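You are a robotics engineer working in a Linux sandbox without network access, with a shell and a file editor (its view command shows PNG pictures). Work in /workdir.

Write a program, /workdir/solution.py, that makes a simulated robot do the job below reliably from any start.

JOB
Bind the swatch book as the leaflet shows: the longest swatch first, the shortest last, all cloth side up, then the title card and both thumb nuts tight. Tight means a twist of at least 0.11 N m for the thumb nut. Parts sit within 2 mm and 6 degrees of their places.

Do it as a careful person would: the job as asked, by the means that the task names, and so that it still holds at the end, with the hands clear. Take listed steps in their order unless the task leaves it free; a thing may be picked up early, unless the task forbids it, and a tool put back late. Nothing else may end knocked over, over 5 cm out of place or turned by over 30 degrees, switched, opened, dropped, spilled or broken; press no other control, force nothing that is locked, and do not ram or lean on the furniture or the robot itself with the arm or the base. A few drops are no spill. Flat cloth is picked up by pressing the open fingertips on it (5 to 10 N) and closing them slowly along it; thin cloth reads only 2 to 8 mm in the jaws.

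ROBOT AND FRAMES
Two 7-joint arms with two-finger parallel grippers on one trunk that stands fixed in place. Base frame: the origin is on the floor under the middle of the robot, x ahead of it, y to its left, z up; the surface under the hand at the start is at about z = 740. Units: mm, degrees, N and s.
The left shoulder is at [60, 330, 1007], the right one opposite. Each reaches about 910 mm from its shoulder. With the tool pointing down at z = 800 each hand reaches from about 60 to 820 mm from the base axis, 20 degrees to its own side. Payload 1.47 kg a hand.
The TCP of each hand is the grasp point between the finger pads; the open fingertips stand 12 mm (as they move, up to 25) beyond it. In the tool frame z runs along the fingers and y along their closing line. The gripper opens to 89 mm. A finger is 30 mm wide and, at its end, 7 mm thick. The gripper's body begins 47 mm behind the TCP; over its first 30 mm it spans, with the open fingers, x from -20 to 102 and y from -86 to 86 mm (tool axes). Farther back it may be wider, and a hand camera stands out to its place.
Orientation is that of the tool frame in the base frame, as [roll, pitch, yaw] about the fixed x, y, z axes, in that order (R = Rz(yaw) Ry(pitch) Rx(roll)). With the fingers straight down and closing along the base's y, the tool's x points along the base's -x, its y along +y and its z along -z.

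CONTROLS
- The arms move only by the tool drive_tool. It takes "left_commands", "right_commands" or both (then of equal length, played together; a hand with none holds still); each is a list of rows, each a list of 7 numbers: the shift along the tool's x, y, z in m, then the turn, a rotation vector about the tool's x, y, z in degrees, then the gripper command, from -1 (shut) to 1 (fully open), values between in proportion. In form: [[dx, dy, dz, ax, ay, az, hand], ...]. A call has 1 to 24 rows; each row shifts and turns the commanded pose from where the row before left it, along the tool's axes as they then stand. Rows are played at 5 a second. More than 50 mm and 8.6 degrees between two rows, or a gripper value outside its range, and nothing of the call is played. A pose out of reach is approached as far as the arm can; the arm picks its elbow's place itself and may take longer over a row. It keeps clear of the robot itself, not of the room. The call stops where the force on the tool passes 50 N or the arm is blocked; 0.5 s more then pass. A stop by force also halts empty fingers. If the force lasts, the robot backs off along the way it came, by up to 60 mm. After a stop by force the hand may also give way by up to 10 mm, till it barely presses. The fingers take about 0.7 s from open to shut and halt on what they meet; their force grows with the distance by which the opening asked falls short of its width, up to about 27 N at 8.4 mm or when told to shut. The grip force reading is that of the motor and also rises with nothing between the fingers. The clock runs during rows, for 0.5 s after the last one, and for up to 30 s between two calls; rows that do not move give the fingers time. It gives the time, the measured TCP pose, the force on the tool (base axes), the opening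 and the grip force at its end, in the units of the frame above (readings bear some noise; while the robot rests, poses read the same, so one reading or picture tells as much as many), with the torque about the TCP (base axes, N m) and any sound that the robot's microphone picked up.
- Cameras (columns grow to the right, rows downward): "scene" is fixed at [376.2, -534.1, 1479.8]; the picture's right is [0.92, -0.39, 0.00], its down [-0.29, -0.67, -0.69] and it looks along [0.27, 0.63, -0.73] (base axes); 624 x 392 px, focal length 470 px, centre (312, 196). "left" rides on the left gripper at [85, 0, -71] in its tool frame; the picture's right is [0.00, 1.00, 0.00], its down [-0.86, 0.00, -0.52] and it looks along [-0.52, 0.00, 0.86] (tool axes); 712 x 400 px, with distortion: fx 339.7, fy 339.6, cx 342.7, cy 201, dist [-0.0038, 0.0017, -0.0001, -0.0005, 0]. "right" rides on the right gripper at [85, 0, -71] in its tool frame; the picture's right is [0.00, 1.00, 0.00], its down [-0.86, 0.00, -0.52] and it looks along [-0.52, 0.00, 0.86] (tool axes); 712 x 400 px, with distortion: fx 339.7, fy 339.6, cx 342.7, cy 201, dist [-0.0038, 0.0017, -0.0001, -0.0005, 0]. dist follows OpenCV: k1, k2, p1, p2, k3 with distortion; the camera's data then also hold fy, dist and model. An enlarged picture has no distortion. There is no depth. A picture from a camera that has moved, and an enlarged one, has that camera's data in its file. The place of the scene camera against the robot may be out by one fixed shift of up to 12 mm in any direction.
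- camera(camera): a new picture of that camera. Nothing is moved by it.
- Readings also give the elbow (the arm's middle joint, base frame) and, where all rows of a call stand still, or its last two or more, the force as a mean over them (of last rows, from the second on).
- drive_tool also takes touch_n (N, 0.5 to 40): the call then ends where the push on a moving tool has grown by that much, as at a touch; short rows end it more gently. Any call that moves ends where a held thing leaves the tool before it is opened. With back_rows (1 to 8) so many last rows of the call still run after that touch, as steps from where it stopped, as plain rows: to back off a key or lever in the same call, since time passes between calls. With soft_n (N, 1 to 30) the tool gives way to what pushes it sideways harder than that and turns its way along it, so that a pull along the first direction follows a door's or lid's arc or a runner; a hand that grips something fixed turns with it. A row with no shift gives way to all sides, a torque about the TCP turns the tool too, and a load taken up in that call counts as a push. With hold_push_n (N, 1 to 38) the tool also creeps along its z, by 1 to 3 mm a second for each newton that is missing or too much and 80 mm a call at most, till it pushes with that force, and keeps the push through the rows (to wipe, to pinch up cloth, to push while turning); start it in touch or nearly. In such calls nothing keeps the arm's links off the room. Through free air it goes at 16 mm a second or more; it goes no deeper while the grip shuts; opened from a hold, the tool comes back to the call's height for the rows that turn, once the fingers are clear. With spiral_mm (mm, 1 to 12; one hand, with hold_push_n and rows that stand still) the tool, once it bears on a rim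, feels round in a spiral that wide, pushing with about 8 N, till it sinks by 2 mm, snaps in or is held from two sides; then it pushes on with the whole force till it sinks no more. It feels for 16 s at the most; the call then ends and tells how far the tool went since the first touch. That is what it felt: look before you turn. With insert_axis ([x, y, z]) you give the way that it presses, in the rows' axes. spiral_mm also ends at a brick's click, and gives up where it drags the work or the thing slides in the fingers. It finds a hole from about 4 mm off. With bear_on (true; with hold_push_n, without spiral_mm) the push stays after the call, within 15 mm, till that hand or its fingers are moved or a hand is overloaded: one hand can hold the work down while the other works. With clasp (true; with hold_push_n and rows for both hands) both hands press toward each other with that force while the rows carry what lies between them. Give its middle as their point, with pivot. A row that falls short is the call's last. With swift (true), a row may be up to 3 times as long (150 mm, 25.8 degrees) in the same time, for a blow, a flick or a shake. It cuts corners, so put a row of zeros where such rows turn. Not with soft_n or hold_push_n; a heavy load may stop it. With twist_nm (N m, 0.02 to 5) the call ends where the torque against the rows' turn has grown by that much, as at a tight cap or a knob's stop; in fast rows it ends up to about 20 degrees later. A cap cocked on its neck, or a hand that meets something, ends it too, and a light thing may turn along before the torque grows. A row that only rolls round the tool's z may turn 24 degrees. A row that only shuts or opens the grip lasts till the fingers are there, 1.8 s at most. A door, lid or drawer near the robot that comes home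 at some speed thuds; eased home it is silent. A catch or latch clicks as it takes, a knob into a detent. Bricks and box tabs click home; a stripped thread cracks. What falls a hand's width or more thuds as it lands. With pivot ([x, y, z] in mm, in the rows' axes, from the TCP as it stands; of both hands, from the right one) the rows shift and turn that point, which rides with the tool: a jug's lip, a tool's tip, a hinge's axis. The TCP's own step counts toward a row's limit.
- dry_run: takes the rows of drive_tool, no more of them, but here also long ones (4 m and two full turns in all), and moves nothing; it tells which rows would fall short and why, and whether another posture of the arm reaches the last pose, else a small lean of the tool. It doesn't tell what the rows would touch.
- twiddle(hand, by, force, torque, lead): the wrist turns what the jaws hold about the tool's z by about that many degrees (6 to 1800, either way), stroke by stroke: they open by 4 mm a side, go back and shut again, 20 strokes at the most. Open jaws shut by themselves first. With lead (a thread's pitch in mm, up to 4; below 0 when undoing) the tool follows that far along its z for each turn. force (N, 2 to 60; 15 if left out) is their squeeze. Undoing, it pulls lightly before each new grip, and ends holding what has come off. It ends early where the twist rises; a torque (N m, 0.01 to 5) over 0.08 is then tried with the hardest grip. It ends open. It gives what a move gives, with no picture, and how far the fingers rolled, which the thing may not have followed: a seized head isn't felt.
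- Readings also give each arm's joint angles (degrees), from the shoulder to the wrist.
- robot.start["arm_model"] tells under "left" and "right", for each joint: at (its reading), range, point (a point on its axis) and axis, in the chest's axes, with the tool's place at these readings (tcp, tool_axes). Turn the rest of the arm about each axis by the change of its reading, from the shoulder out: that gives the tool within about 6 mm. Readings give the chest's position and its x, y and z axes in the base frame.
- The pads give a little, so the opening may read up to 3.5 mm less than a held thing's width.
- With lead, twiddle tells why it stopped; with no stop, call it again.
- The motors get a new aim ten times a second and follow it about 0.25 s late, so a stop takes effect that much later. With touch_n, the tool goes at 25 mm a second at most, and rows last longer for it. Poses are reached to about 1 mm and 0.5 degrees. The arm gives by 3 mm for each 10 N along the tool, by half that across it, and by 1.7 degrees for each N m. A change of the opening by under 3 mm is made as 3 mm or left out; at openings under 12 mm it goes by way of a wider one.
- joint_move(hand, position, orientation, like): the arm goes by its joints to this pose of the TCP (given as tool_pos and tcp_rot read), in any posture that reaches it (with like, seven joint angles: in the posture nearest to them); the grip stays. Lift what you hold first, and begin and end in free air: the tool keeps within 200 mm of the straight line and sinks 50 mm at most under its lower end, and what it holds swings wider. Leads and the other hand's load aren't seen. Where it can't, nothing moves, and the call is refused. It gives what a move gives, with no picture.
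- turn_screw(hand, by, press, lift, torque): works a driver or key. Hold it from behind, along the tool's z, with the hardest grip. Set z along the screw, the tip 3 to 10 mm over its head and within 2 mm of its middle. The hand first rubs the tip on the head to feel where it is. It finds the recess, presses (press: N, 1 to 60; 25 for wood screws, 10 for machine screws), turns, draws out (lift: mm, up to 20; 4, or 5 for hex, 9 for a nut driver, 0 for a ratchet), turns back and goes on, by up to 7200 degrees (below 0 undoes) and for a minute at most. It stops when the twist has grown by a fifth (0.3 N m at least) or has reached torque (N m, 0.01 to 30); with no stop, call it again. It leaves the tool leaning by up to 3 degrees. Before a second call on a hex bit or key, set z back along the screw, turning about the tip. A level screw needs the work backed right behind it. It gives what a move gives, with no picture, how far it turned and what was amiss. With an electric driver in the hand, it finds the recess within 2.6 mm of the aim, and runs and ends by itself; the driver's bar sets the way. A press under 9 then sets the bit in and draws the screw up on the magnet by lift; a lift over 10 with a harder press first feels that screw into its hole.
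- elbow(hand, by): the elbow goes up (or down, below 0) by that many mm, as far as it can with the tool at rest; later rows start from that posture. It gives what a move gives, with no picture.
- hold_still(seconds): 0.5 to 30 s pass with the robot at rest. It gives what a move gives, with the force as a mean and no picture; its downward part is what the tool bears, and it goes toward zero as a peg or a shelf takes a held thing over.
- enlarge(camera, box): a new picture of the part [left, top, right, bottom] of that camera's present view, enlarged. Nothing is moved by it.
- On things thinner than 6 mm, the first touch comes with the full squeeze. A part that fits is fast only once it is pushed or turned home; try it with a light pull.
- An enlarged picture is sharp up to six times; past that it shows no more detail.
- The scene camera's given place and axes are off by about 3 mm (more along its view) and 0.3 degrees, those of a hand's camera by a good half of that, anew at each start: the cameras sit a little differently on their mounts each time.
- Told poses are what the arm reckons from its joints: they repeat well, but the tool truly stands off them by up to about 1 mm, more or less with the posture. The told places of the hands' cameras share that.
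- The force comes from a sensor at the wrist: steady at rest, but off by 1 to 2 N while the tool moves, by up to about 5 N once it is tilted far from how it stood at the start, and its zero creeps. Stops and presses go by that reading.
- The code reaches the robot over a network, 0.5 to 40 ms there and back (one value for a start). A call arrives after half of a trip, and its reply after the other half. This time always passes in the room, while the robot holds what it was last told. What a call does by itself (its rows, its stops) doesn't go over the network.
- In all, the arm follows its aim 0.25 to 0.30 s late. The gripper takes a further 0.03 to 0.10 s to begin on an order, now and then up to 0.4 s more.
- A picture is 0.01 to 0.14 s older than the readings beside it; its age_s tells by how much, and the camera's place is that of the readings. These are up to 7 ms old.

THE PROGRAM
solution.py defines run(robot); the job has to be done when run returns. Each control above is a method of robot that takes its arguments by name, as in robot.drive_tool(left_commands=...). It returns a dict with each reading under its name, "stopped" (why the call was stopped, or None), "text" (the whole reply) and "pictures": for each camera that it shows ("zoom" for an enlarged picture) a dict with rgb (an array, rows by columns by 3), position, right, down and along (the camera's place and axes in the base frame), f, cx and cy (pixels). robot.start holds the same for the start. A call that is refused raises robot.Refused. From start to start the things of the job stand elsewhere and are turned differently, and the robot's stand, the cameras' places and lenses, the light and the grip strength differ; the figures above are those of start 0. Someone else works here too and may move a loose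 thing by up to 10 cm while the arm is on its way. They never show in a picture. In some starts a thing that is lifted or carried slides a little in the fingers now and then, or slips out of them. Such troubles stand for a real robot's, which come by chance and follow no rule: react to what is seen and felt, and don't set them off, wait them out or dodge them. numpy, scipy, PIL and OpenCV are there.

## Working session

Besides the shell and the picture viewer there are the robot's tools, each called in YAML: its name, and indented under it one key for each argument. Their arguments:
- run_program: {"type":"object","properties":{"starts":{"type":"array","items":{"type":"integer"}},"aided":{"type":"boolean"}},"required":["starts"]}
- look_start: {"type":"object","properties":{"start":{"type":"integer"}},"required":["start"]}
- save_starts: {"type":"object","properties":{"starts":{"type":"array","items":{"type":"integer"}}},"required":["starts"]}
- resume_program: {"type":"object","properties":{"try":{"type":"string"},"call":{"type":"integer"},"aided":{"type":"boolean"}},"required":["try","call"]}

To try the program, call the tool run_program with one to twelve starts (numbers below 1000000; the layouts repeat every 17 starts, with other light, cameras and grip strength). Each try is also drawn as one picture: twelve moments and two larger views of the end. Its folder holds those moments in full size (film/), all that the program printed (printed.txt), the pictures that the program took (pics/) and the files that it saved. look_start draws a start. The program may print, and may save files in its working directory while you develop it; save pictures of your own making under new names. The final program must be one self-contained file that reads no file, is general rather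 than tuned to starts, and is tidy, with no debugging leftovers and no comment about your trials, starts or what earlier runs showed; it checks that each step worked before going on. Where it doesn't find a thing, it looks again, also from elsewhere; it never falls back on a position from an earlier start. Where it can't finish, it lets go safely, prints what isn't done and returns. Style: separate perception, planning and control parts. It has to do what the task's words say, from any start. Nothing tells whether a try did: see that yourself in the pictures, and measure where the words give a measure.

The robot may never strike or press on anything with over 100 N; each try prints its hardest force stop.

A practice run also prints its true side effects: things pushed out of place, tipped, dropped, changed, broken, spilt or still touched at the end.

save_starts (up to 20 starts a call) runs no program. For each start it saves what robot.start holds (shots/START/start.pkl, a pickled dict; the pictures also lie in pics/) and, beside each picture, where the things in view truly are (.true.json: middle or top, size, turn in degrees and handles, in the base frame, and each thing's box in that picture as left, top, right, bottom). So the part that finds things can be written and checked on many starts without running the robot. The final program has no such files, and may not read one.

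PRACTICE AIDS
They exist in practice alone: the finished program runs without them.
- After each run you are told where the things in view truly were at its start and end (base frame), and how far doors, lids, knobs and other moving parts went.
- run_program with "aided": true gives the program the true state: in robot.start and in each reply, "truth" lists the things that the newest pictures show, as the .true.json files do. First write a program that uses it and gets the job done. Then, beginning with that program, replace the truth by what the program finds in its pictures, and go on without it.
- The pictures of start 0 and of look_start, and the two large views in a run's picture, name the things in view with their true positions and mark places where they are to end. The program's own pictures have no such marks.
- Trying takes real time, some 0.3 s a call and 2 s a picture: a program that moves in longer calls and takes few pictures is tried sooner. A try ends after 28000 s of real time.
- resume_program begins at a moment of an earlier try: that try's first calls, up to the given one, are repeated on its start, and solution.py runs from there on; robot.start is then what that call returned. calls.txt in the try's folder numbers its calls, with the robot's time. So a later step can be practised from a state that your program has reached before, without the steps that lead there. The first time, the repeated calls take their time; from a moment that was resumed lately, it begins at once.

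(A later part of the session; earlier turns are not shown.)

```bash
cd /workdir; cat src/e_scene.py src/f_plan.py src/g_control.py; cat dev/lib.py
```

```text
# ======================================================================================
# Perception: what is known of the scene
# ======================================================================================

class Scene:
    """The book, the leaflet and the loose parts as they were last seen."""

    def __init__(self):
        self.table = TABLE_ABOUT
        self.book = self.leaflet = None
        self.cards, self.nuts = [], []         # those that lie loose
        self.blocks = []
        self.bound = []                        # the cards on the posts, from the back up
        self.closed_posts = []                 # the places of the posts that carry a nut

    @property
    def swatches(self):
        return [card for card in self.cards if not card.is_title]

    @property
    def stack_top(self):
        """The height of the top card, or of the back, in the book's frame."""
        return CARD_THICKNESS * len(self.bound) - POST_HEIGHT

    def set_book(self, pose):
        self.book = level_pose(pose[:3, 3], heading_of(pose[:3, 0]))

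    def take_in_cards(self, view, with_title):
        z = self.table + BOARD_THICKNESS + BLOCK_SIZE[2] + CARD_THICKNESS
        for seen in find_swatches(view, z) + (find_title(view, z) if with_title else []):
            if not self.on_posts(seen.pose) and not self.behind_leaflet(view, seen.pose[:3, 3]):
                self.merge_card(seen)

    def merge_card(self, seen):
        """A card is known again by its place or, if it was moved, by its length."""
        kin = [card for card in self.cards if card.is_title == seen.is_title]
        here = [card for card in kin if distance(card.pose, seen.pose) < 9
                and angle_between(card.pose[:3, 0], seen.pose[:3, 0]) < 8]
        alike = [card for card in kin if card.length and seen.length
                 and abs(card.length - seen.length) < LENGTH_STEP / 2]
        if not here and not alike:
            self.cards.append(seen)
            return
        known = (alike or here)[0]
        self.cards = [card for card in self.cards if card is known or card not in here or card.length]
        if known not in here or seen.sharpness > known.sharpness:
            known.pose, known.sharpness = seen.pose, seen.sharpness
        known.length = known.length or seen.length

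    def take_in_nuts(self, view):
        for seen in find_nuts(view, self.table + BOARD_THICKNESS + NUT_HEIGHT / 2):
            spot = seen.pose[:3, 3]
            if self.behind_leaflet(view, spot) or self.other_brass(view, spot):
                continue
            spot[:] = view.at_height(spot, self.ground(spot) + NUT_HEIGHT / 2)
            seen.sharpness = sharpness(view, Fit(seen.pose, 1.0))
            known = [nut for nut in self.nuts if np.linalg.norm(nut.pose[:2, 3] - spot[:2]) < 2 * NUT_RADIUS - 3]
            if not known:
                self.nuts.append(seen)
            elif seen.sharpness > known[0].sharpness:
                known[0].pose, known[0].sharpness = seen.pose, seen.sharpness

    def note_blocks(self):
        """The blocks that the cards rest on stay behind when these are taken."""
        board = self.table + BOARD_THICKNESS
        for card in self.cards:
            for x in (0, 2 * HEADER_END - card.length):
                self.blocks.append(level_pose((*carry(card.pose, (x, 0, 0))[:2], board), heading_of(card.pose[:3, 0])))

    def ground(self, point):
        on_board = within(carry(inverse(self.book), point), BOARD, 1.0)
        return self.table + BOARD_THICKNESS * on_board

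    def on_posts(self, pose):
        local = inverse(self.book) @ pose
        return bool(self.bound) and np.linalg.norm(local[:2, 3]) < 9 and local[2, 3] < self.stack_top + 9

    def behind_leaflet(self, view, point):
        eye, point = carry(inverse(self.leaflet), [view.eye, point])
        crossing = eye + (point - eye) * eye[2] / (eye[2] - point[2])
        return within(crossing, (0, -LEAFLET_WIDTH / 2, LEAFLET_LENGTH, LEAFLET_WIDTH / 2))

    def other_brass(self, view, point):
        """Whether a brassy spot belongs to a card or a post."""
        def lies_over(pose, rectangle):
            return within(carry(inverse(pose), view.at_height(point, pose[2, 3])), rectangle)

        posts = [(raised(self.book, z), (-7, y - 7, 7, y + 7)) for y in HOLE_PLACES for z in range(-36, 9, 4)]
        return any(lies_over(*part) for part in posts + [(c.pose, c.rectangle) for c in self.cards + self.bound])

    def solids(self, without=()):
        """All that stands on the table, as (pose, box)."""
        board = -POST_HEIGHT - BACK_THICKNESS
        parts = [box_of(BOARD, board - BOARD_THICKNESS, board), box_of(BACK, board, -POST_HEIGHT)]
        parts += [box_of(rail, board, board + RAIL_HEIGHT) for rail in RAILS]
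        parts += [box_of((-3, y - 3, 3, y + 3), board, 0) for y in HOLE_PLACES]
        parts += [Nut.box + (0, y, self.stack_top + NUT_HEIGHT / 2) for y in self.closed_posts]
        block = corners(np.multiply(BLOCK_SIZE, (-0.5, -0.5, 0)), np.multiply(BLOCK_SIZE, (0.5, 0.5, 1)))
        leaflet = box_of((-6, -LEAFLET_WIDTH / 2 - 6, LEAFLET_LENGTH + 6, LEAFLET_WIDTH / 2 + 6), 0, 6)
        return ([(self.book, box) for box in parts] + [(pose, block) for pose in self.blocks]
                + [(thing.pose, thing.box) for thing in self.cards + self.bound + self.nuts if thing not in without]
                + [(self.leaflet, leaflet)])
# ======================================================================================
# Planning
# ======================================================================================

SHOULDERS = {"left": np.array([60.0, 330.0, 1007.0]), "right": np.array([60.0, -330.0, 1007.0])}
UPPER_ARM, FOREARM, FOREARM_BEND, WRIST_OFFSET, WRIST_TO_TCP = 297.7, 351.2, 12.75, 76.0, 247.0
LOOK_HEIGHT = 55.0           # a thing is looked at from this far over its grip
NEAREST_GROUND = 380.0       # nothing is put down nearer to the robot
RIGHTING_LEAN = 62.0         # the hand's swing that lets a lying nut drop onto its end
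FINGER_GAP = 1.5             # the least room under the fingers where they must not touch


def leaning(lean, heading=0.0):
    """The tool pointing down, its camera toward the heading, its fingers then swung that way by lean."""
    return turn(z=heading) @ turn(y=-lean) @ turn(x=180)


def on_corner(lean, width):
    """The tool's pose that has the fingers' lowest corner at the origin."""
    return leaning(lean) @ shift(FINGER_HALF_WIDTH, 0, -tip_reach(width))


def tool_heading(tool):
    """The way that the camera's side of the tool faces, read off the jaws' level closing line."""
    return heading_of(tool[:3, 1]) + 90


def bearing(hand, point):
    return heading_of(point - SHOULDERS[hand])


def wrist_roll(hand, tool):
    return (tool_heading(tool) - bearing(hand, tool[:3, 3]) + 180) % 360 - 180


def strain(hand, tool):
    """What a pose costs the arm: it grows near full stretch, a straight wrist and the end of its roll."""
    axis = tool[:3, 2]
    span = tool[:3, 3] - WRIST_TO_TCP * axis - SHOULDERS[hand]
    along, across = span @ axis, np.linalg.norm(np.cross(span, axis)) - WRIST_OFFSET
    stretch = np.hypot(along, across)
    spare = UPPER_ARM + FOREARM - stretch
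    if spare < 8 or stretch < 200:
        return np.inf
    droop = np.degrees(np.arccos((FOREARM ** 2 + stretch ** 2 - UPPER_ARM ** 2) / (2 * FOREARM * stretch)))
    bend = np.degrees(np.arctan2(across, along)) - droop - FOREARM_BEND
    roll = abs(wrist_roll(hand, tool))
    if bend < 10 or roll > 140:
        return np.inf
    return max(40 - spare, 0) / 10 + max(30 - bend, 0) / 7 + max(roll - 60, 0) / 40


@lru_cache(maxsize=None)
def gripper_points(opening):
    """Points all over the gripper, in the tool frame."""
    points = []
    for low, high in np.vstack([finger_boxes(opening), BODY_BOXES]):
        step = 3 if high[2] > 5 else 8
        grid = np.array(list(product(*(np.linspace(a, b, int((b - a) / step) + 2) for a, b in zip(low, high)))))
        points.append(grid[(np.isclose(grid, low) | np.isclose(grid, high)).any(1)])
    return np.vstack(points)


def box_points(box, step=4.0):
    """Points all over a box's underside and top."""
    low, high = box.min(0), box.max(0)
    xs, ys = (np.linspace(a, b, int((b - a) / step) + 2) for a, b in zip(low[:2], high[:2]))
    return np.array(list(product(xs, ys, (low[2], high[2]))))


class Relief:
    """The heights of all that the gripper has to keep clear of, on a 1 mm grid."""
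    LOW, SIZE = np.array([150, -850]), (1050, 1800)

    def __init__(self, scene, without=()):
        slices = []
        for pose, box in scene.solids(without):
            low, high = box.min(0), box.max(0)
            cuts = np.linspace(low[0], high[0], 2 + int(abs(pose[2, 0]) * (high[0] - low[0]) / 1.5))
            slices += [carry(pose, corners((a, *low[1:]), (b, *high[1:]))) for a, b in zip(cuts, cuts[1:])]
        heights = np.full(self.SIZE, scene.table, np.float32)
        for points in sorted(slices, key=lambda points: points[:, 2].max()):
            outline = np.round(points[:, :2] - self.LOW)[:, ::-1].astype(np.int32)
            cv2.fillConvexPoly(heights, cv2.convexHull(outline), float(points[:, 2].max()))
        self.widened = {0: heights}

    def under(self, points, margin=0):
        """The greatest height within margin of each point."""
        if margin not in self.widened:
            disc = cv2.getStructuringElement(cv2.MORPH_ELLIPSE, (2 * margin + 1,) * 2)
            self.widened[margin] = cv2.dilate(self.widened[0], disc)
        cells = np.clip(np.round(points[:, :2] - self.LOW).astype(int), 0, np.subtract(self.SIZE, 1))
        return self.widened[margin][cells[:, 0], cells[:, 1]]

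    def room(self, points, margin):
        """How far the points could sink; below 0, how far they have to rise."""
        return (points[:, 2] - self.under(points, margin)).min()

    def room_for_jaws(self, tool, width, opening, margin):
        """The same for jaws that grip a width at this pose, and come or go with their tips as deep."""
        opened = tool @ shift(z=tip_reach(width) - tip_reach(opening))
        return min(self.room(carry(pose, gripper_points(round(gap))), margin)
                   for pose, gap in ((tool, width), (opened, opening)))


@dataclass
class Grip:
    """One way to take a thing. Of the poses that a round thing may be said to have, pose is the one meant."""
    pose: np.ndarray
    hold: np.ndarray           # the tool's pose in the thing's frame, once the jaws are shut
    width: float
    depth: float               # how far the fingers reach down its side
    least_depth: float
    cost: float
    hand: str = None
    opening: float = None      # of the jaws on their way in
    goal: np.ndarray = None    # the thing's pose where it is to go

    @property
    def tool(self):
        return self.pose @ self.hold


def card_grips(card, depth):
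    """Across the long edges, with the camera toward the holes."""
    farthest = -card.rectangle[0] - 4
    best = min(farthest - 4, 45)
    for lean, behind in product((0, 6, 12, 18, 24, 30, 36, 42), np.arange(14, min(farthest, 76) + 1, 4)):
        hold = shift(-behind - 15 * (lean == 0), 0, -depth) @ on_corner(lean, CARD_WIDTH)
        yield Grip(card.pose, hold, CARD_WIDTH, depth, 1.8, abs(lean - 14) / 12 + abs(behind - best) / 20)


def nut_grips(nut, for_turning):
    """Across the knurling. A nut that is to be turned has to lie on the tool's axis."""
    width, middle = 2 * NUT_RADIUS, nut.pose[:3, 3]
    if not nut.upright:
        for side in (0, 180):
            pose = level_pose(middle, heading_of(nut.pose[:3, 2]) + side) @ turn(y=90)
            hold = turn(y=-90) @ shift(-5, 0, 1 - NUT_RADIUS) @ on_corner(0, width)
            yield Grip(pose, hold, width, 2 * NUT_RADIUS - 1, NUT_RADIUS + 3, 0)
        return
    styles = [(0, 15, 10)] if for_turning else [(0, 15, 11), (0, 7, 11), (0, 23, 11), (15, 6, 12), (25, 5, 12),
                                                (35, 5, 12), (42, 4, 12)]
    for (lean, behind, depth), heading in product(styles, range(0, 360, 10)):
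        hold = shift(-behind, 0, NUT_HEIGHT / 2 - depth) @ on_corner(lean, width)
        least = depth - (1.5 if for_turning else 6 if lean == 0 else 4)
        yield Grip(level_pose(middle, heading), hold, width, depth, least, lean / 20 + (lean == 0 and behind != 15))


def choose_grip(grips, goals, relief, hand_at_work):
    """The cheapest grip with which one hand reaches the thing and one of its goals; None if there is none."""
    options, ends = [], {}
    for grip, hand in product(grips, HANDS):
        key = hand, grip.hold.tobytes()
        if key not in ends:
            ends[key] = min(((strain(hand, goal @ grip.hold) + cost, i) for i, (cost, goal) in enumerate(goals)),
                            default=(np.inf, None))
        cost = grip.cost + ends[key][0] + (hand != hand_at_work)
        if np.isfinite(cost):
            cost += max(strain(hand, grip.tool), strain(hand, raised(grip.tool, LOOK_HEIGHT)))
            options.append(replace(grip, hand=hand, goal=goals[ends[key][1]][1], cost=cost))
    best = None
    for grip in sorted((grip for grip in options if np.isfinite(grip.cost)), key=lambda grip: grip.cost):
        if best and grip.cost >= best.cost:
            break
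        for spare, margin, penalty in ((14, 4, 0.0), (10, 3, 1.0), (8, 2, 2.5), (6, 1, 5.0)):
            lost = max(-relief.room_for_jaws(grip.tool, grip.width, grip.width + spare, margin), 0)
            cost = grip.cost + penalty + lost
            if grip.depth - lost >= grip.least_depth and (not best or cost < best.cost):
                best = replace(grip, cost=cost, opening=grip.width + spare, depth=grip.depth - lost,
                               hold=inverse(grip.pose) @ raised(grip.tool, lost))
            if not lost:
                break
    return best


def free_places(scene, relief, thing):
    """Level, empty places to put a thing down, from where one hand can take it on to the posts: (cost, pose)."""
    is_card = isinstance(thing, Card)
    outline = box_points(thing.box, 6) * (1, 1.5, 0) if is_card else ring(22)
    heading = heading_of(scene.book[:3, 0])
    places = []
    for x, y in product(range(-290, 71, 20), range(-400, 401, 25)):
        spot = carry(scene.book, (x, y, 0))
        spot[2] = scene.ground(spot)
        around = carry(level_pose(spot, heading), np.vstack([outline, np.zeros(3)]))
        if around[:, 0].min() < NEAREST_GROUND or np.abs(relief.under(around, 12) - spot[2]).max() > 1 \
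                or spot[2] - relief.under(around).min() > 1:
            continue
        onward = min(strain(hand, shift(*spot + 20 * UP) @ leaning(0, heading))
                     + strain(hand, scene.book @ leaning(0)) for hand in HANDS)
        if np.isfinite(onward):
            places.append((onward + np.linalg.norm(spot - thing.pose[:3, 3]) / 150, spot))
    goals = []
    for cost, spot in sorted(places, key=lambda place: place[0])[:60]:
        if is_card:
            goals.append((cost, level_pose(spot + CARD_THICKNESS * UP, heading)))
        elif thing.upright:
            goals += [(cost, level_pose(spot + NUT_HEIGHT / 2 * UP, h)) for h in (-45, 0, 45)]
        else:
            goals += [(cost, level_pose(spot + 10 * UP, h) @ turn(y=90 - RIGHTING_LEAN)) for h in (-90, -60, 60, 90)]
    return goals


def viewpoint(spot, height, hand_at_work, relief=None, hands=HANDS):
    """The hand and tool pose from which to look at a spot, with the camera that far over it."""
    options = []
    for hand, lean, share in product(hands, (0, 10, 20, 30, 40, 50), (0, 0.5, 1)):
        posture = leaning(lean, share * bearing(hand, spot))
        sight = posture[:3, :3] @ unit(np.array([-0.44, 0.0, 0.9]))
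        tool = shift(*spot + sight * height / sight[2]) @ posture @ shift(*-CAMERA_PLACE)
        if not relief or relief.room(carry(tool, gripper_points(round(OPEN))), 12) > 15:
            options.append((strain(hand, tool) + abs(lean - 22) / 15 + share + 1.5 * (hand != hand_at_work), hand, tool))
    cost, hand, tool = min(options, key=lambda option: option[0], default=(np.inf, None, None))
    return (hand, tool) if np.isfinite(cost) else None


def between(start, end, share):
    pose = start @ turn(*share * rotation_vector(inverse(start) @ end))
    pose[:3, 3] = start[:3, 3] + share * (end[:3, 3] - start[:3, 3])
    return pose


def route(hand, start, end, lowest, relief, load):
    """Waypoints that go up, across no lower than lowest, and down. Where the leaflet is in the way they
    draw back toward the robot. load holds the points of the gripper and of what it carries."""
    up, down = (raised(pose, max(lowest - carry(pose, load)[:, 2].min(), 0)) for pose in (start, end))
    for retreat in (0, 60, 120, 200):
        way = [up, shift(x=-retreat) @ up, shift(x=-retreat) @ down, down]
        rolls = [wrist_roll(hand, pose) for pose in way[1:3]]
        if abs(rolls[0] - rolls[1]) > 120:
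            middle = (way[1][:3, 3] + way[2][:3, 3]) / 2
            way.insert(2, shift(*middle) @ leaning(0, bearing(hand, middle) + np.mean(rolls)))
        poses = [between(a, b, share) for a, b in zip(way, way[1:]) for share in np.linspace(0.1, 0.9, 9)]
        if not relief or all(relief.room(carry(pose, load), 1) > 0 for pose in poses):
            break
    return way + [end]
# ======================================================================================
# Control
# ======================================================================================

class Mishap(Exception):
    """A step didn't work; it may be tried again."""


class Arm:
    """One arm with its gripper and camera."""
    ROWS_PER_CALL, TURN_PER_ROW, ROLL_PER_ROW = 24, 8.0, 22.0

    def __init__(self, robot, hand):
        self.robot, self.hand = robot, hand
        self.readings = robot.start
        self.opening = OPEN            # the one last asked for
        self.camera_places = []
        picture = robot.start["pictures"][hand]
        self.camera_axes = np.array([picture["right"], picture["down"], picture["along"]]) @ self.tool[:3, :3]
        self.lens, self.picture_size = picture, np.array(np.shape(picture["rgb"])[1::-1])

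    def reading(self, name):
        return self.readings[f"{self.hand}_{name}"]

    @property
    def tool(self):
        pose = shift(*self.reading("tool_pos"))
        pose[:3, :3] = Rotation.from_euler("xyz", self.reading("tcp_rot"), degrees=True).as_matrix()
        return pose

    @property
    def width(self):
        return self.reading("width")

    def row(self, step=np.eye(4)):
        return [*map(float, step[:3, 3] / 1000), *map(float, rotation_vector(step)), 2 * self.opening / OPEN - 1]

    def play(self, rows, **options):
        """Plays the rows and tells whether they were stopped."""
        for first in range(0, len(rows), self.ROWS_PER_CALL):
            commands = {f"{self.hand}_commands": rows[first:first + self.ROWS_PER_CALL]}
            self.readings = self.robot.drive_tool(**commands, **options)
            if self.readings["stopped"]:
                return True
        return False

    def rows_through(self, waypoints, stride):
        poses = [self.tool]
        for end in waypoints:
            start = poses[-1]
            angle = np.linalg.norm(rotation_vector(inverse(start) @ end))
            count = int(np.ceil(max(distance(start, end) / stride, angle / self.TURN_PER_ROW) - 1e-3))
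            poses += [between(start, end, (i + 1) / count) for i in range(count)]
        return [self.row(inverse(a) @ b) for a, b in zip(poses, poses[1:])]

    def move(self, *waypoints, stride=40.0):
        """Through free air."""
        if self.play(self.rows_through(waypoints, stride) + [self.row()]):
            raise Mishap(f"the {self.hand} hand was stopped: {self.readings['stopped']}")
        if distance(self.tool, waypoints[-1]) > 5:
            raise Mishap(f"the {self.hand} hand fell short of its aim")

    def feel(self, end, force, stride=2.5):
        """Slowly toward end; tells whether it was stopped on the way."""
        return self.play(self.rows_through([end], stride) or [self.row()], touch_n=force)

    def settle(self, end, point, tolerance):
        """Moves to end until a point that rides with the tool stands within tolerance of its place there."""
        for _ in range(5):
            miss = carry(self.tool, point) - carry(end, point)
            if np.linalg.norm(miss * (1, 1, 0.4)) < tolerance and abs(rotation_vector(self.tool @ inverse(end))[2]) < 0.4:
                break
            self.move(end, stride=20)

    def set_jaws(self, opening):
        self.opening = opening
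        self.play([self.row()] * 2)

    def unwind(self):
        """Rolls the wrist to the middle of its range, which brings the camera to the far side."""
        model = self.robot.start["arm_model"][self.hand]
        angle = -self.reading("joint angles")[6] * np.sign(np.dot(model["axis"][6], model["tool_axes"][2]))
        count = int(abs(angle) / self.ROLL_PER_ROW) + 1
        self.play([self.row(turn(z=angle / count))] * count)

    @property
    def camera_place(self):
        return np.median(self.camera_places, axis=0) if self.camera_places else CAMERA_PLACE

    def look(self):
        """A whole picture. The first ones also show, by the fingers, where the camera sits."""
        self.readings = self.robot.camera(camera=self.hand)
        picture = self.readings["pictures"][self.hand]
        if len(self.camera_places) < 5 and self.width > OPEN - 1:
            place = locate_camera(picture, self.tool, self.width)
            self.camera_places += [] if place is None else [place]
        return View(picture, self.tool, self.camera_place, self.width)

    def look_closely(self, points):
        """An enlarged picture that holds the points."""
        local = (carry(inverse(self.tool), points) - self.camera_place) @ self.camera_axes.T
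        pixels = local[:, :2] / local[:, 2:] * self.lens["f"] + (self.lens["cx"], self.lens["cy"])
        size = self.picture_size * np.clip((np.ptp(pixels, axis=0) / self.picture_size).max(), 1 / 6, 1)
        low = np.clip((pixels.min(0) + pixels.max(0) - size) / 2, 0, self.picture_size - size)
        self.readings = self.robot.enlarge(camera=self.hand, box=[int(edge) for edge in (*low, *(low + size))])
        return View(self.readings["pictures"]["zoom"], self.tool, self.camera_place, self.width)
import glob, pickle, sys, json
import numpy as np, cv2
def source(parts=None):
    return ''.join(open(f).read().rstrip('\n')+'\n\n\n' for f in sorted(glob.glob('/workdir/src/*.py')) if parts is None or f.split('/')[-1][0] in parts).rstrip('\n')+'\n'
def load(ns,parts=None):
    src=source(parts); open('/tmp/sol.py','w').write(src)
    exec(compile(src,'/tmp/sol.py','exec'),ns)
def toolpose(r,h):
    from scipy.spatial.transform import Rotation as R
    T=np.eye(4); T[:3,:3]=R.from_euler('xyz',r[h+'_tcp_rot'],degrees=True).as_matrix(); T[:3,3]=r[h+'_tool_pos']; return T
def sheet(ims,out='/workdir/pics/m.png',cols=2,size=(712,400)):
    ims=[cv2.resize(np.ascontiguousarray(np.clip(i,0,255).astype(np.uint8)),size,interpolation=cv2.INTER_AREA) for i in ims]
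    while len(ims)%cols: ims.append(ims[0]*0)
    cv2.imwrite(out,np.vstack([np.hstack(ims[i:i+cols]) for i in range(0,len(ims),cols)])[:,:,::-1])
def dots(im,px,col=(255,0,0),r=1):
    for p in np.reshape(px,(-1,2)):
        if np.all(np.abs(p)<5000): cv2.circle(im,(int(p[0]*8),int(p[1]*8)),int(r*8),col,-1,cv2.LINE_AA,3)
np.set_printoptions(precision=2,suppress=True,linewidth=200)
```

View /workdir/start0/pics/000_scene.png

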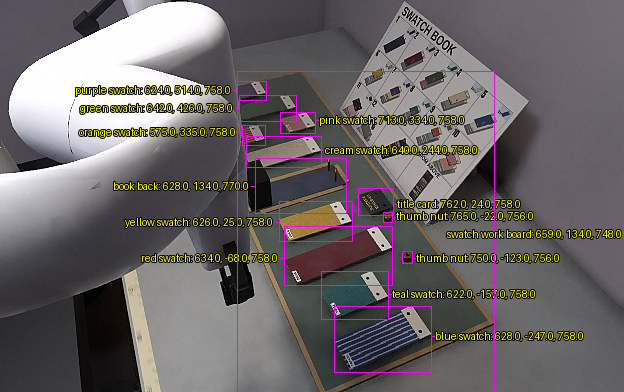

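```bash
cd /workdir; cat solution.py | head -150; ls runs; cat shots/0/pics/000_scene.true.json | head -c 5000; ls shots/0/pics
```

```text
import numpy as np, pickle
from scipy.spatial.transform import Rotation as Rot
def Rt(pitch=0,yaw=0,spin=180):
    return (Rot.from_euler('z',yaw,degrees=True)*Rot.from_euler('y',-pitch,degrees=True)*Rot.from_euler('z',spin,degrees=True)).as_matrix()@np.diag([-1.,1,-1])
def G(w): return float(np.clip(w/88.9*2-1,-1,1))
class B:
    def __init__(s,robot):
        s.robot=robot; s.r=robot.start; s.g={'left':1,'right':1}; s.log=[]; s.aim={h:s.pose(h) for h in s.g}
    def pose(s,h): return np.array(s.r[h+'_tool_pos']), Rot.from_euler('xyz',s.r[h+'_tcp_rot'],degrees=True).as_matrix()
    def show(s,h,tag=''):
        r=s.r; print(tag,r['time_s'],r[h+'_tool_pos'],r[h+'_tcp_rot'],'F',r[h+'_force'],'T',r[h+'_ft_torque'],'w',r[h+'_width'],r[h+'_finger_force'],'q',r[h+'_joint angles'],(r['stopped'] or '')[:60],[l for l in r['text'].split('\n') if not l.startswith(('left_','right_','chest','time_s','left joints','right joints','truth','stopped'))])
    def rows(s,h,rows,**kw):
        for i in range(0,len(rows),24):
            s.r=s.robot.drive_tool(**{h+'_commands':rows[i:i+24]},**kw)
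            if s.r['stopped']: break
    def goto(s,h,p,R=None,w=None,step=40,wait=0,tag='goto',**kw):
        p0,R0=s.aim[h]; p=np.array(p,float)
        if R is None: R=R0
        if w is not None: s.g[h]=G(w)
        rv=Rot.from_matrix(R0.T@R).as_rotvec(degrees=True)
        n=int(max(np.ceil(np.linalg.norm(p-p0)/step),np.ceil(np.linalg.norm(rv)/8),1))
        rows=[];Rc=R0
        for i in range(n):
            rows.append([float(v) for v in list(Rc.T@(p-p0)/n/1000)+list(rv/n)+[s.g[h]]]); Rc=Rc@Rot.from_rotvec(rv/n,degrees=True).as_matrix()
        s.rows(h,rows+[[0]*6+[s.g[h]]]*wait,**kw); s.show(h,tag+' '+str(np.round(p,1)))
        if s.r['stopped']:
            d=(p-p0)/np.linalg.norm(p-p0); p=p0+d*(d@(s.pose(h)[0]-p0))
        s.aim[h]=(p,R)
    def roll(s,h,a):
        n=int(np.ceil(abs(a)/22)); s.rows(h,[[0,0,0,0,0,a/n,s.g[h]]]*n); s.show(h,'roll'); s.aim[h]=(s.aim[h][0],s.aim[h][1]@Rot.from_euler('z',a,degrees=True).as_matrix())
    def grip(s,h,w):
        s.g[h]=G(w); s.rows(h,[[0]*6+[s.g[h]]]*2); s.show(h,'grip %s'%w)
    def pic(s,h,box=None,tag=''):
        r=s.robot.camera(camera=h) if box is None else s.robot.enlarge(camera=h,box=[int(b) for b in box])
        p=list(r['pictures'].values())[0]; s.log.append((tag,p,{k:v for k,v in s.r.items() if k!='pictures'},r.get('truth','stopped'))); return p
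    def zoom(s,h,P,mm,tag=''):
        p,R=s.pose(h); c=p+R@[85,0,-71]; ax=np.array([[0,1,0],[-.857,0,-.516],[-.516,0,.857]])@R.T
        d=ax@(np.array(P)-c); u,v=342.7+339.7*d[0]/d[2],201+339.7*d[1]/d[2]; w=max(60,339.7*mm/2/d[2]); hh=w*400/712
        u=np.clip(u,w,712-w); v=np.clip(v,hh,400-hh)
        return s.pic(h,[u-w,v-hh,u+w,v+hh],tag)
    def save(s): pickle.dump(s.log,open('log.pkl','wb'))
def run(robot):
    b=B(robot)
    T={t['name']:np.array(t['centre']) for t in robot.start['truth']}
    bk=T['book back']; off=bk-[628,134,770]
    b.roll('left',-180); b.roll('right',180)
    b.goto('left',[330,500,1000],Rt(0)); b.goto('right',[330,-500,1000],Rt(0))
    for h,ys in (('left',(550,270)),('right',(-290,-10))):
        for p,lean in (([430,ys[0],980],20),([620,ys[0],980],20),([690,ys[0],980],35),([690,ys[1],980],35),([620,ys[1],980],20),([430,ys[1],980],20)):
            b.goto(h,p,Rt(lean),wait=1); b.pic(h,tag='survey '+h)
        P=np.array([604,334.5,760.] if h=='left' else [659,-155.7,760.])+off
        for lean,yaw in ((0,0),(0,90),(0,-90),(0,130),(0,-130),(20,0),(-15,0)):
            R=Rt(lean,yaw); b.goto(h,P-R@[30,0,50],Rt(0),tag='mid')
            b.goto(h,P-R@[30,0,50],R,wait=2); b.zoom(h,P,110,'cal '+h)
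        b.goto(h,P+[0,0,100],Rt(0))
        if h=='left':
            P=np.array([715,134,790.])+off
            for lean,yaw,x in ((0,0,0),(0,0,55),(20,0,40),(0,90,0)):
                R=Rt(lean,yaw); b.goto(h,P-R@[x,0,35],R,wait=2); b.zoom(h,P,90,'posts')
        b.goto(h,[430,np.sign(ys[0])*300,1000],Rt(0))
        b.goto(h,[330,np.sign(ys[0])*500,1000],Rt(0))
    b.save()
002_start1
003_start0
004_start0
005_start0
006_start0
007_start0
008_start1
008_start11
008_start2
008_start7
{"time_s": 0.0, "things": [{"name": "red swatch", "centre": [634.0, -68.0, 758.0], "size": [58.0, 198.0, 3.0], "yaw": -88.0, "tilt": 0, "foot_top_z": [757.0, 760.0], "box": [284, 226, 392, 285]}, {"name": "green swatch", "centre": [642.0, 426.0, 758.0], "size": [58.0, 182.0, 3.0], "yaw": -91.0, "tilt": 0, "foot_top_z": [757.0, 760.0], "box": [239, 95, 296, 121]}, {"name": "cream swatch", "centre": [640.0, 244.0, 758.0], "size": [58.0, 166.0, 3.0], "yaw": -89.0, "tilt": 0, "foot_top_z": [757.0, 760.0], "box": [246, 136, 321, 167]}, {"name": "blue swatch", "centre": [628.0, -247.0, 758.0], "size": [58.0, 150.0, 3.0], "yaw": -88.0, "tilt": 0, "foot_top_z": [757.0, 760.0], "box": [334, 306, 431, 372]}, {"name": "yellow swatch", "centre": [626.0, 25.0, 758.0], "size": [58.0, 134.0, 3.0], "yaw": -91.0, "tilt": 0, "foot_top_z": [757.0, 760.0], "box": [279, 201, 352, 241]}, {"name": "purple swatch", "centre": [624.0, 514.0, 758.0], "size": [58.0, 118.0, 3.0], "yaw": -89.0, "tilt": 0, "foot_top_z": [757.0, 760.0], "box": [237, 81, 266, 100]}, {"name": "teal swatch", "centre": [622.0, -157.0, 758.0], "size": [58.0, 102.0, 3.0], "yaw": -88.0, "tilt": 0, "foot_top_z": [757.0, 760.0], "box": [321, 271, 388, 319]}, {"name": "orange swatch", "centre": [575.0, 335.0, 758.0], "size": [58.0, 86.0, 3.0], "yaw":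 -91.0, "tilt": 0, "foot_top_z": [757.0, 760.0], "box": [242, 125, 265, 145]}, {"name": "pink swatch", "centre": [713.0, 334.0, 758.0], "size": [58.0, 70.0, 3.0], "yaw": -89.0, "tilt": 0, "foot_top_z": [757.0, 760.0], "box": [280, 112, 315, 133]}, {"name": "title card", "centre": [762.0, 24.0, 758.0], "size": [58.0, 52.0, 3.0], "yaw": -90.0, "tilt": 0, "foot_top_z": [757.0, 760.0], "box": [358, 188, 393, 215]}, {"name": "thumb nut", "centre": [750.0, -123.0, 756.0], "size": [17.0, 17.0, 14.0], "yaw": -96.0, "tilt": 0, "foot_top_z": [749.0, 763.0], "box": [402, 251, 412, 263]}, {"name": "thumb nut", "centre": [765.0, -22.0, 756.0], "size": [17.0, 17.0, 14.0], "yaw": 91.0, "tilt": 0, "foot_top_z": [749.0, 763.0], "box": [383, 212, 392, 222]}, {"name": "book back", "centre": [628.0, 134.0, 770.0], "size": [68.0, 208.0, 42.0], "yaw": -90.0, "tilt": 0, "foot_top_z": [749.0, 790.0], "box": [255, 158, 346, 213]}, {"name": "swatch work board", "centre": [659.0, 134.0, 748.0], "size": [860.0, 320.0, 17.0], "yaw": -90.0, "tilt": 0, "foot_top_z": [740.0, 757.0], "box": [237, 71, 494, 392]}]}000_left.json
000_left.png
000_left.true.json
000_right.json
000_right.png
000_right.true.json
000_scene.json
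000_scene.png
000_scene.true.json
```

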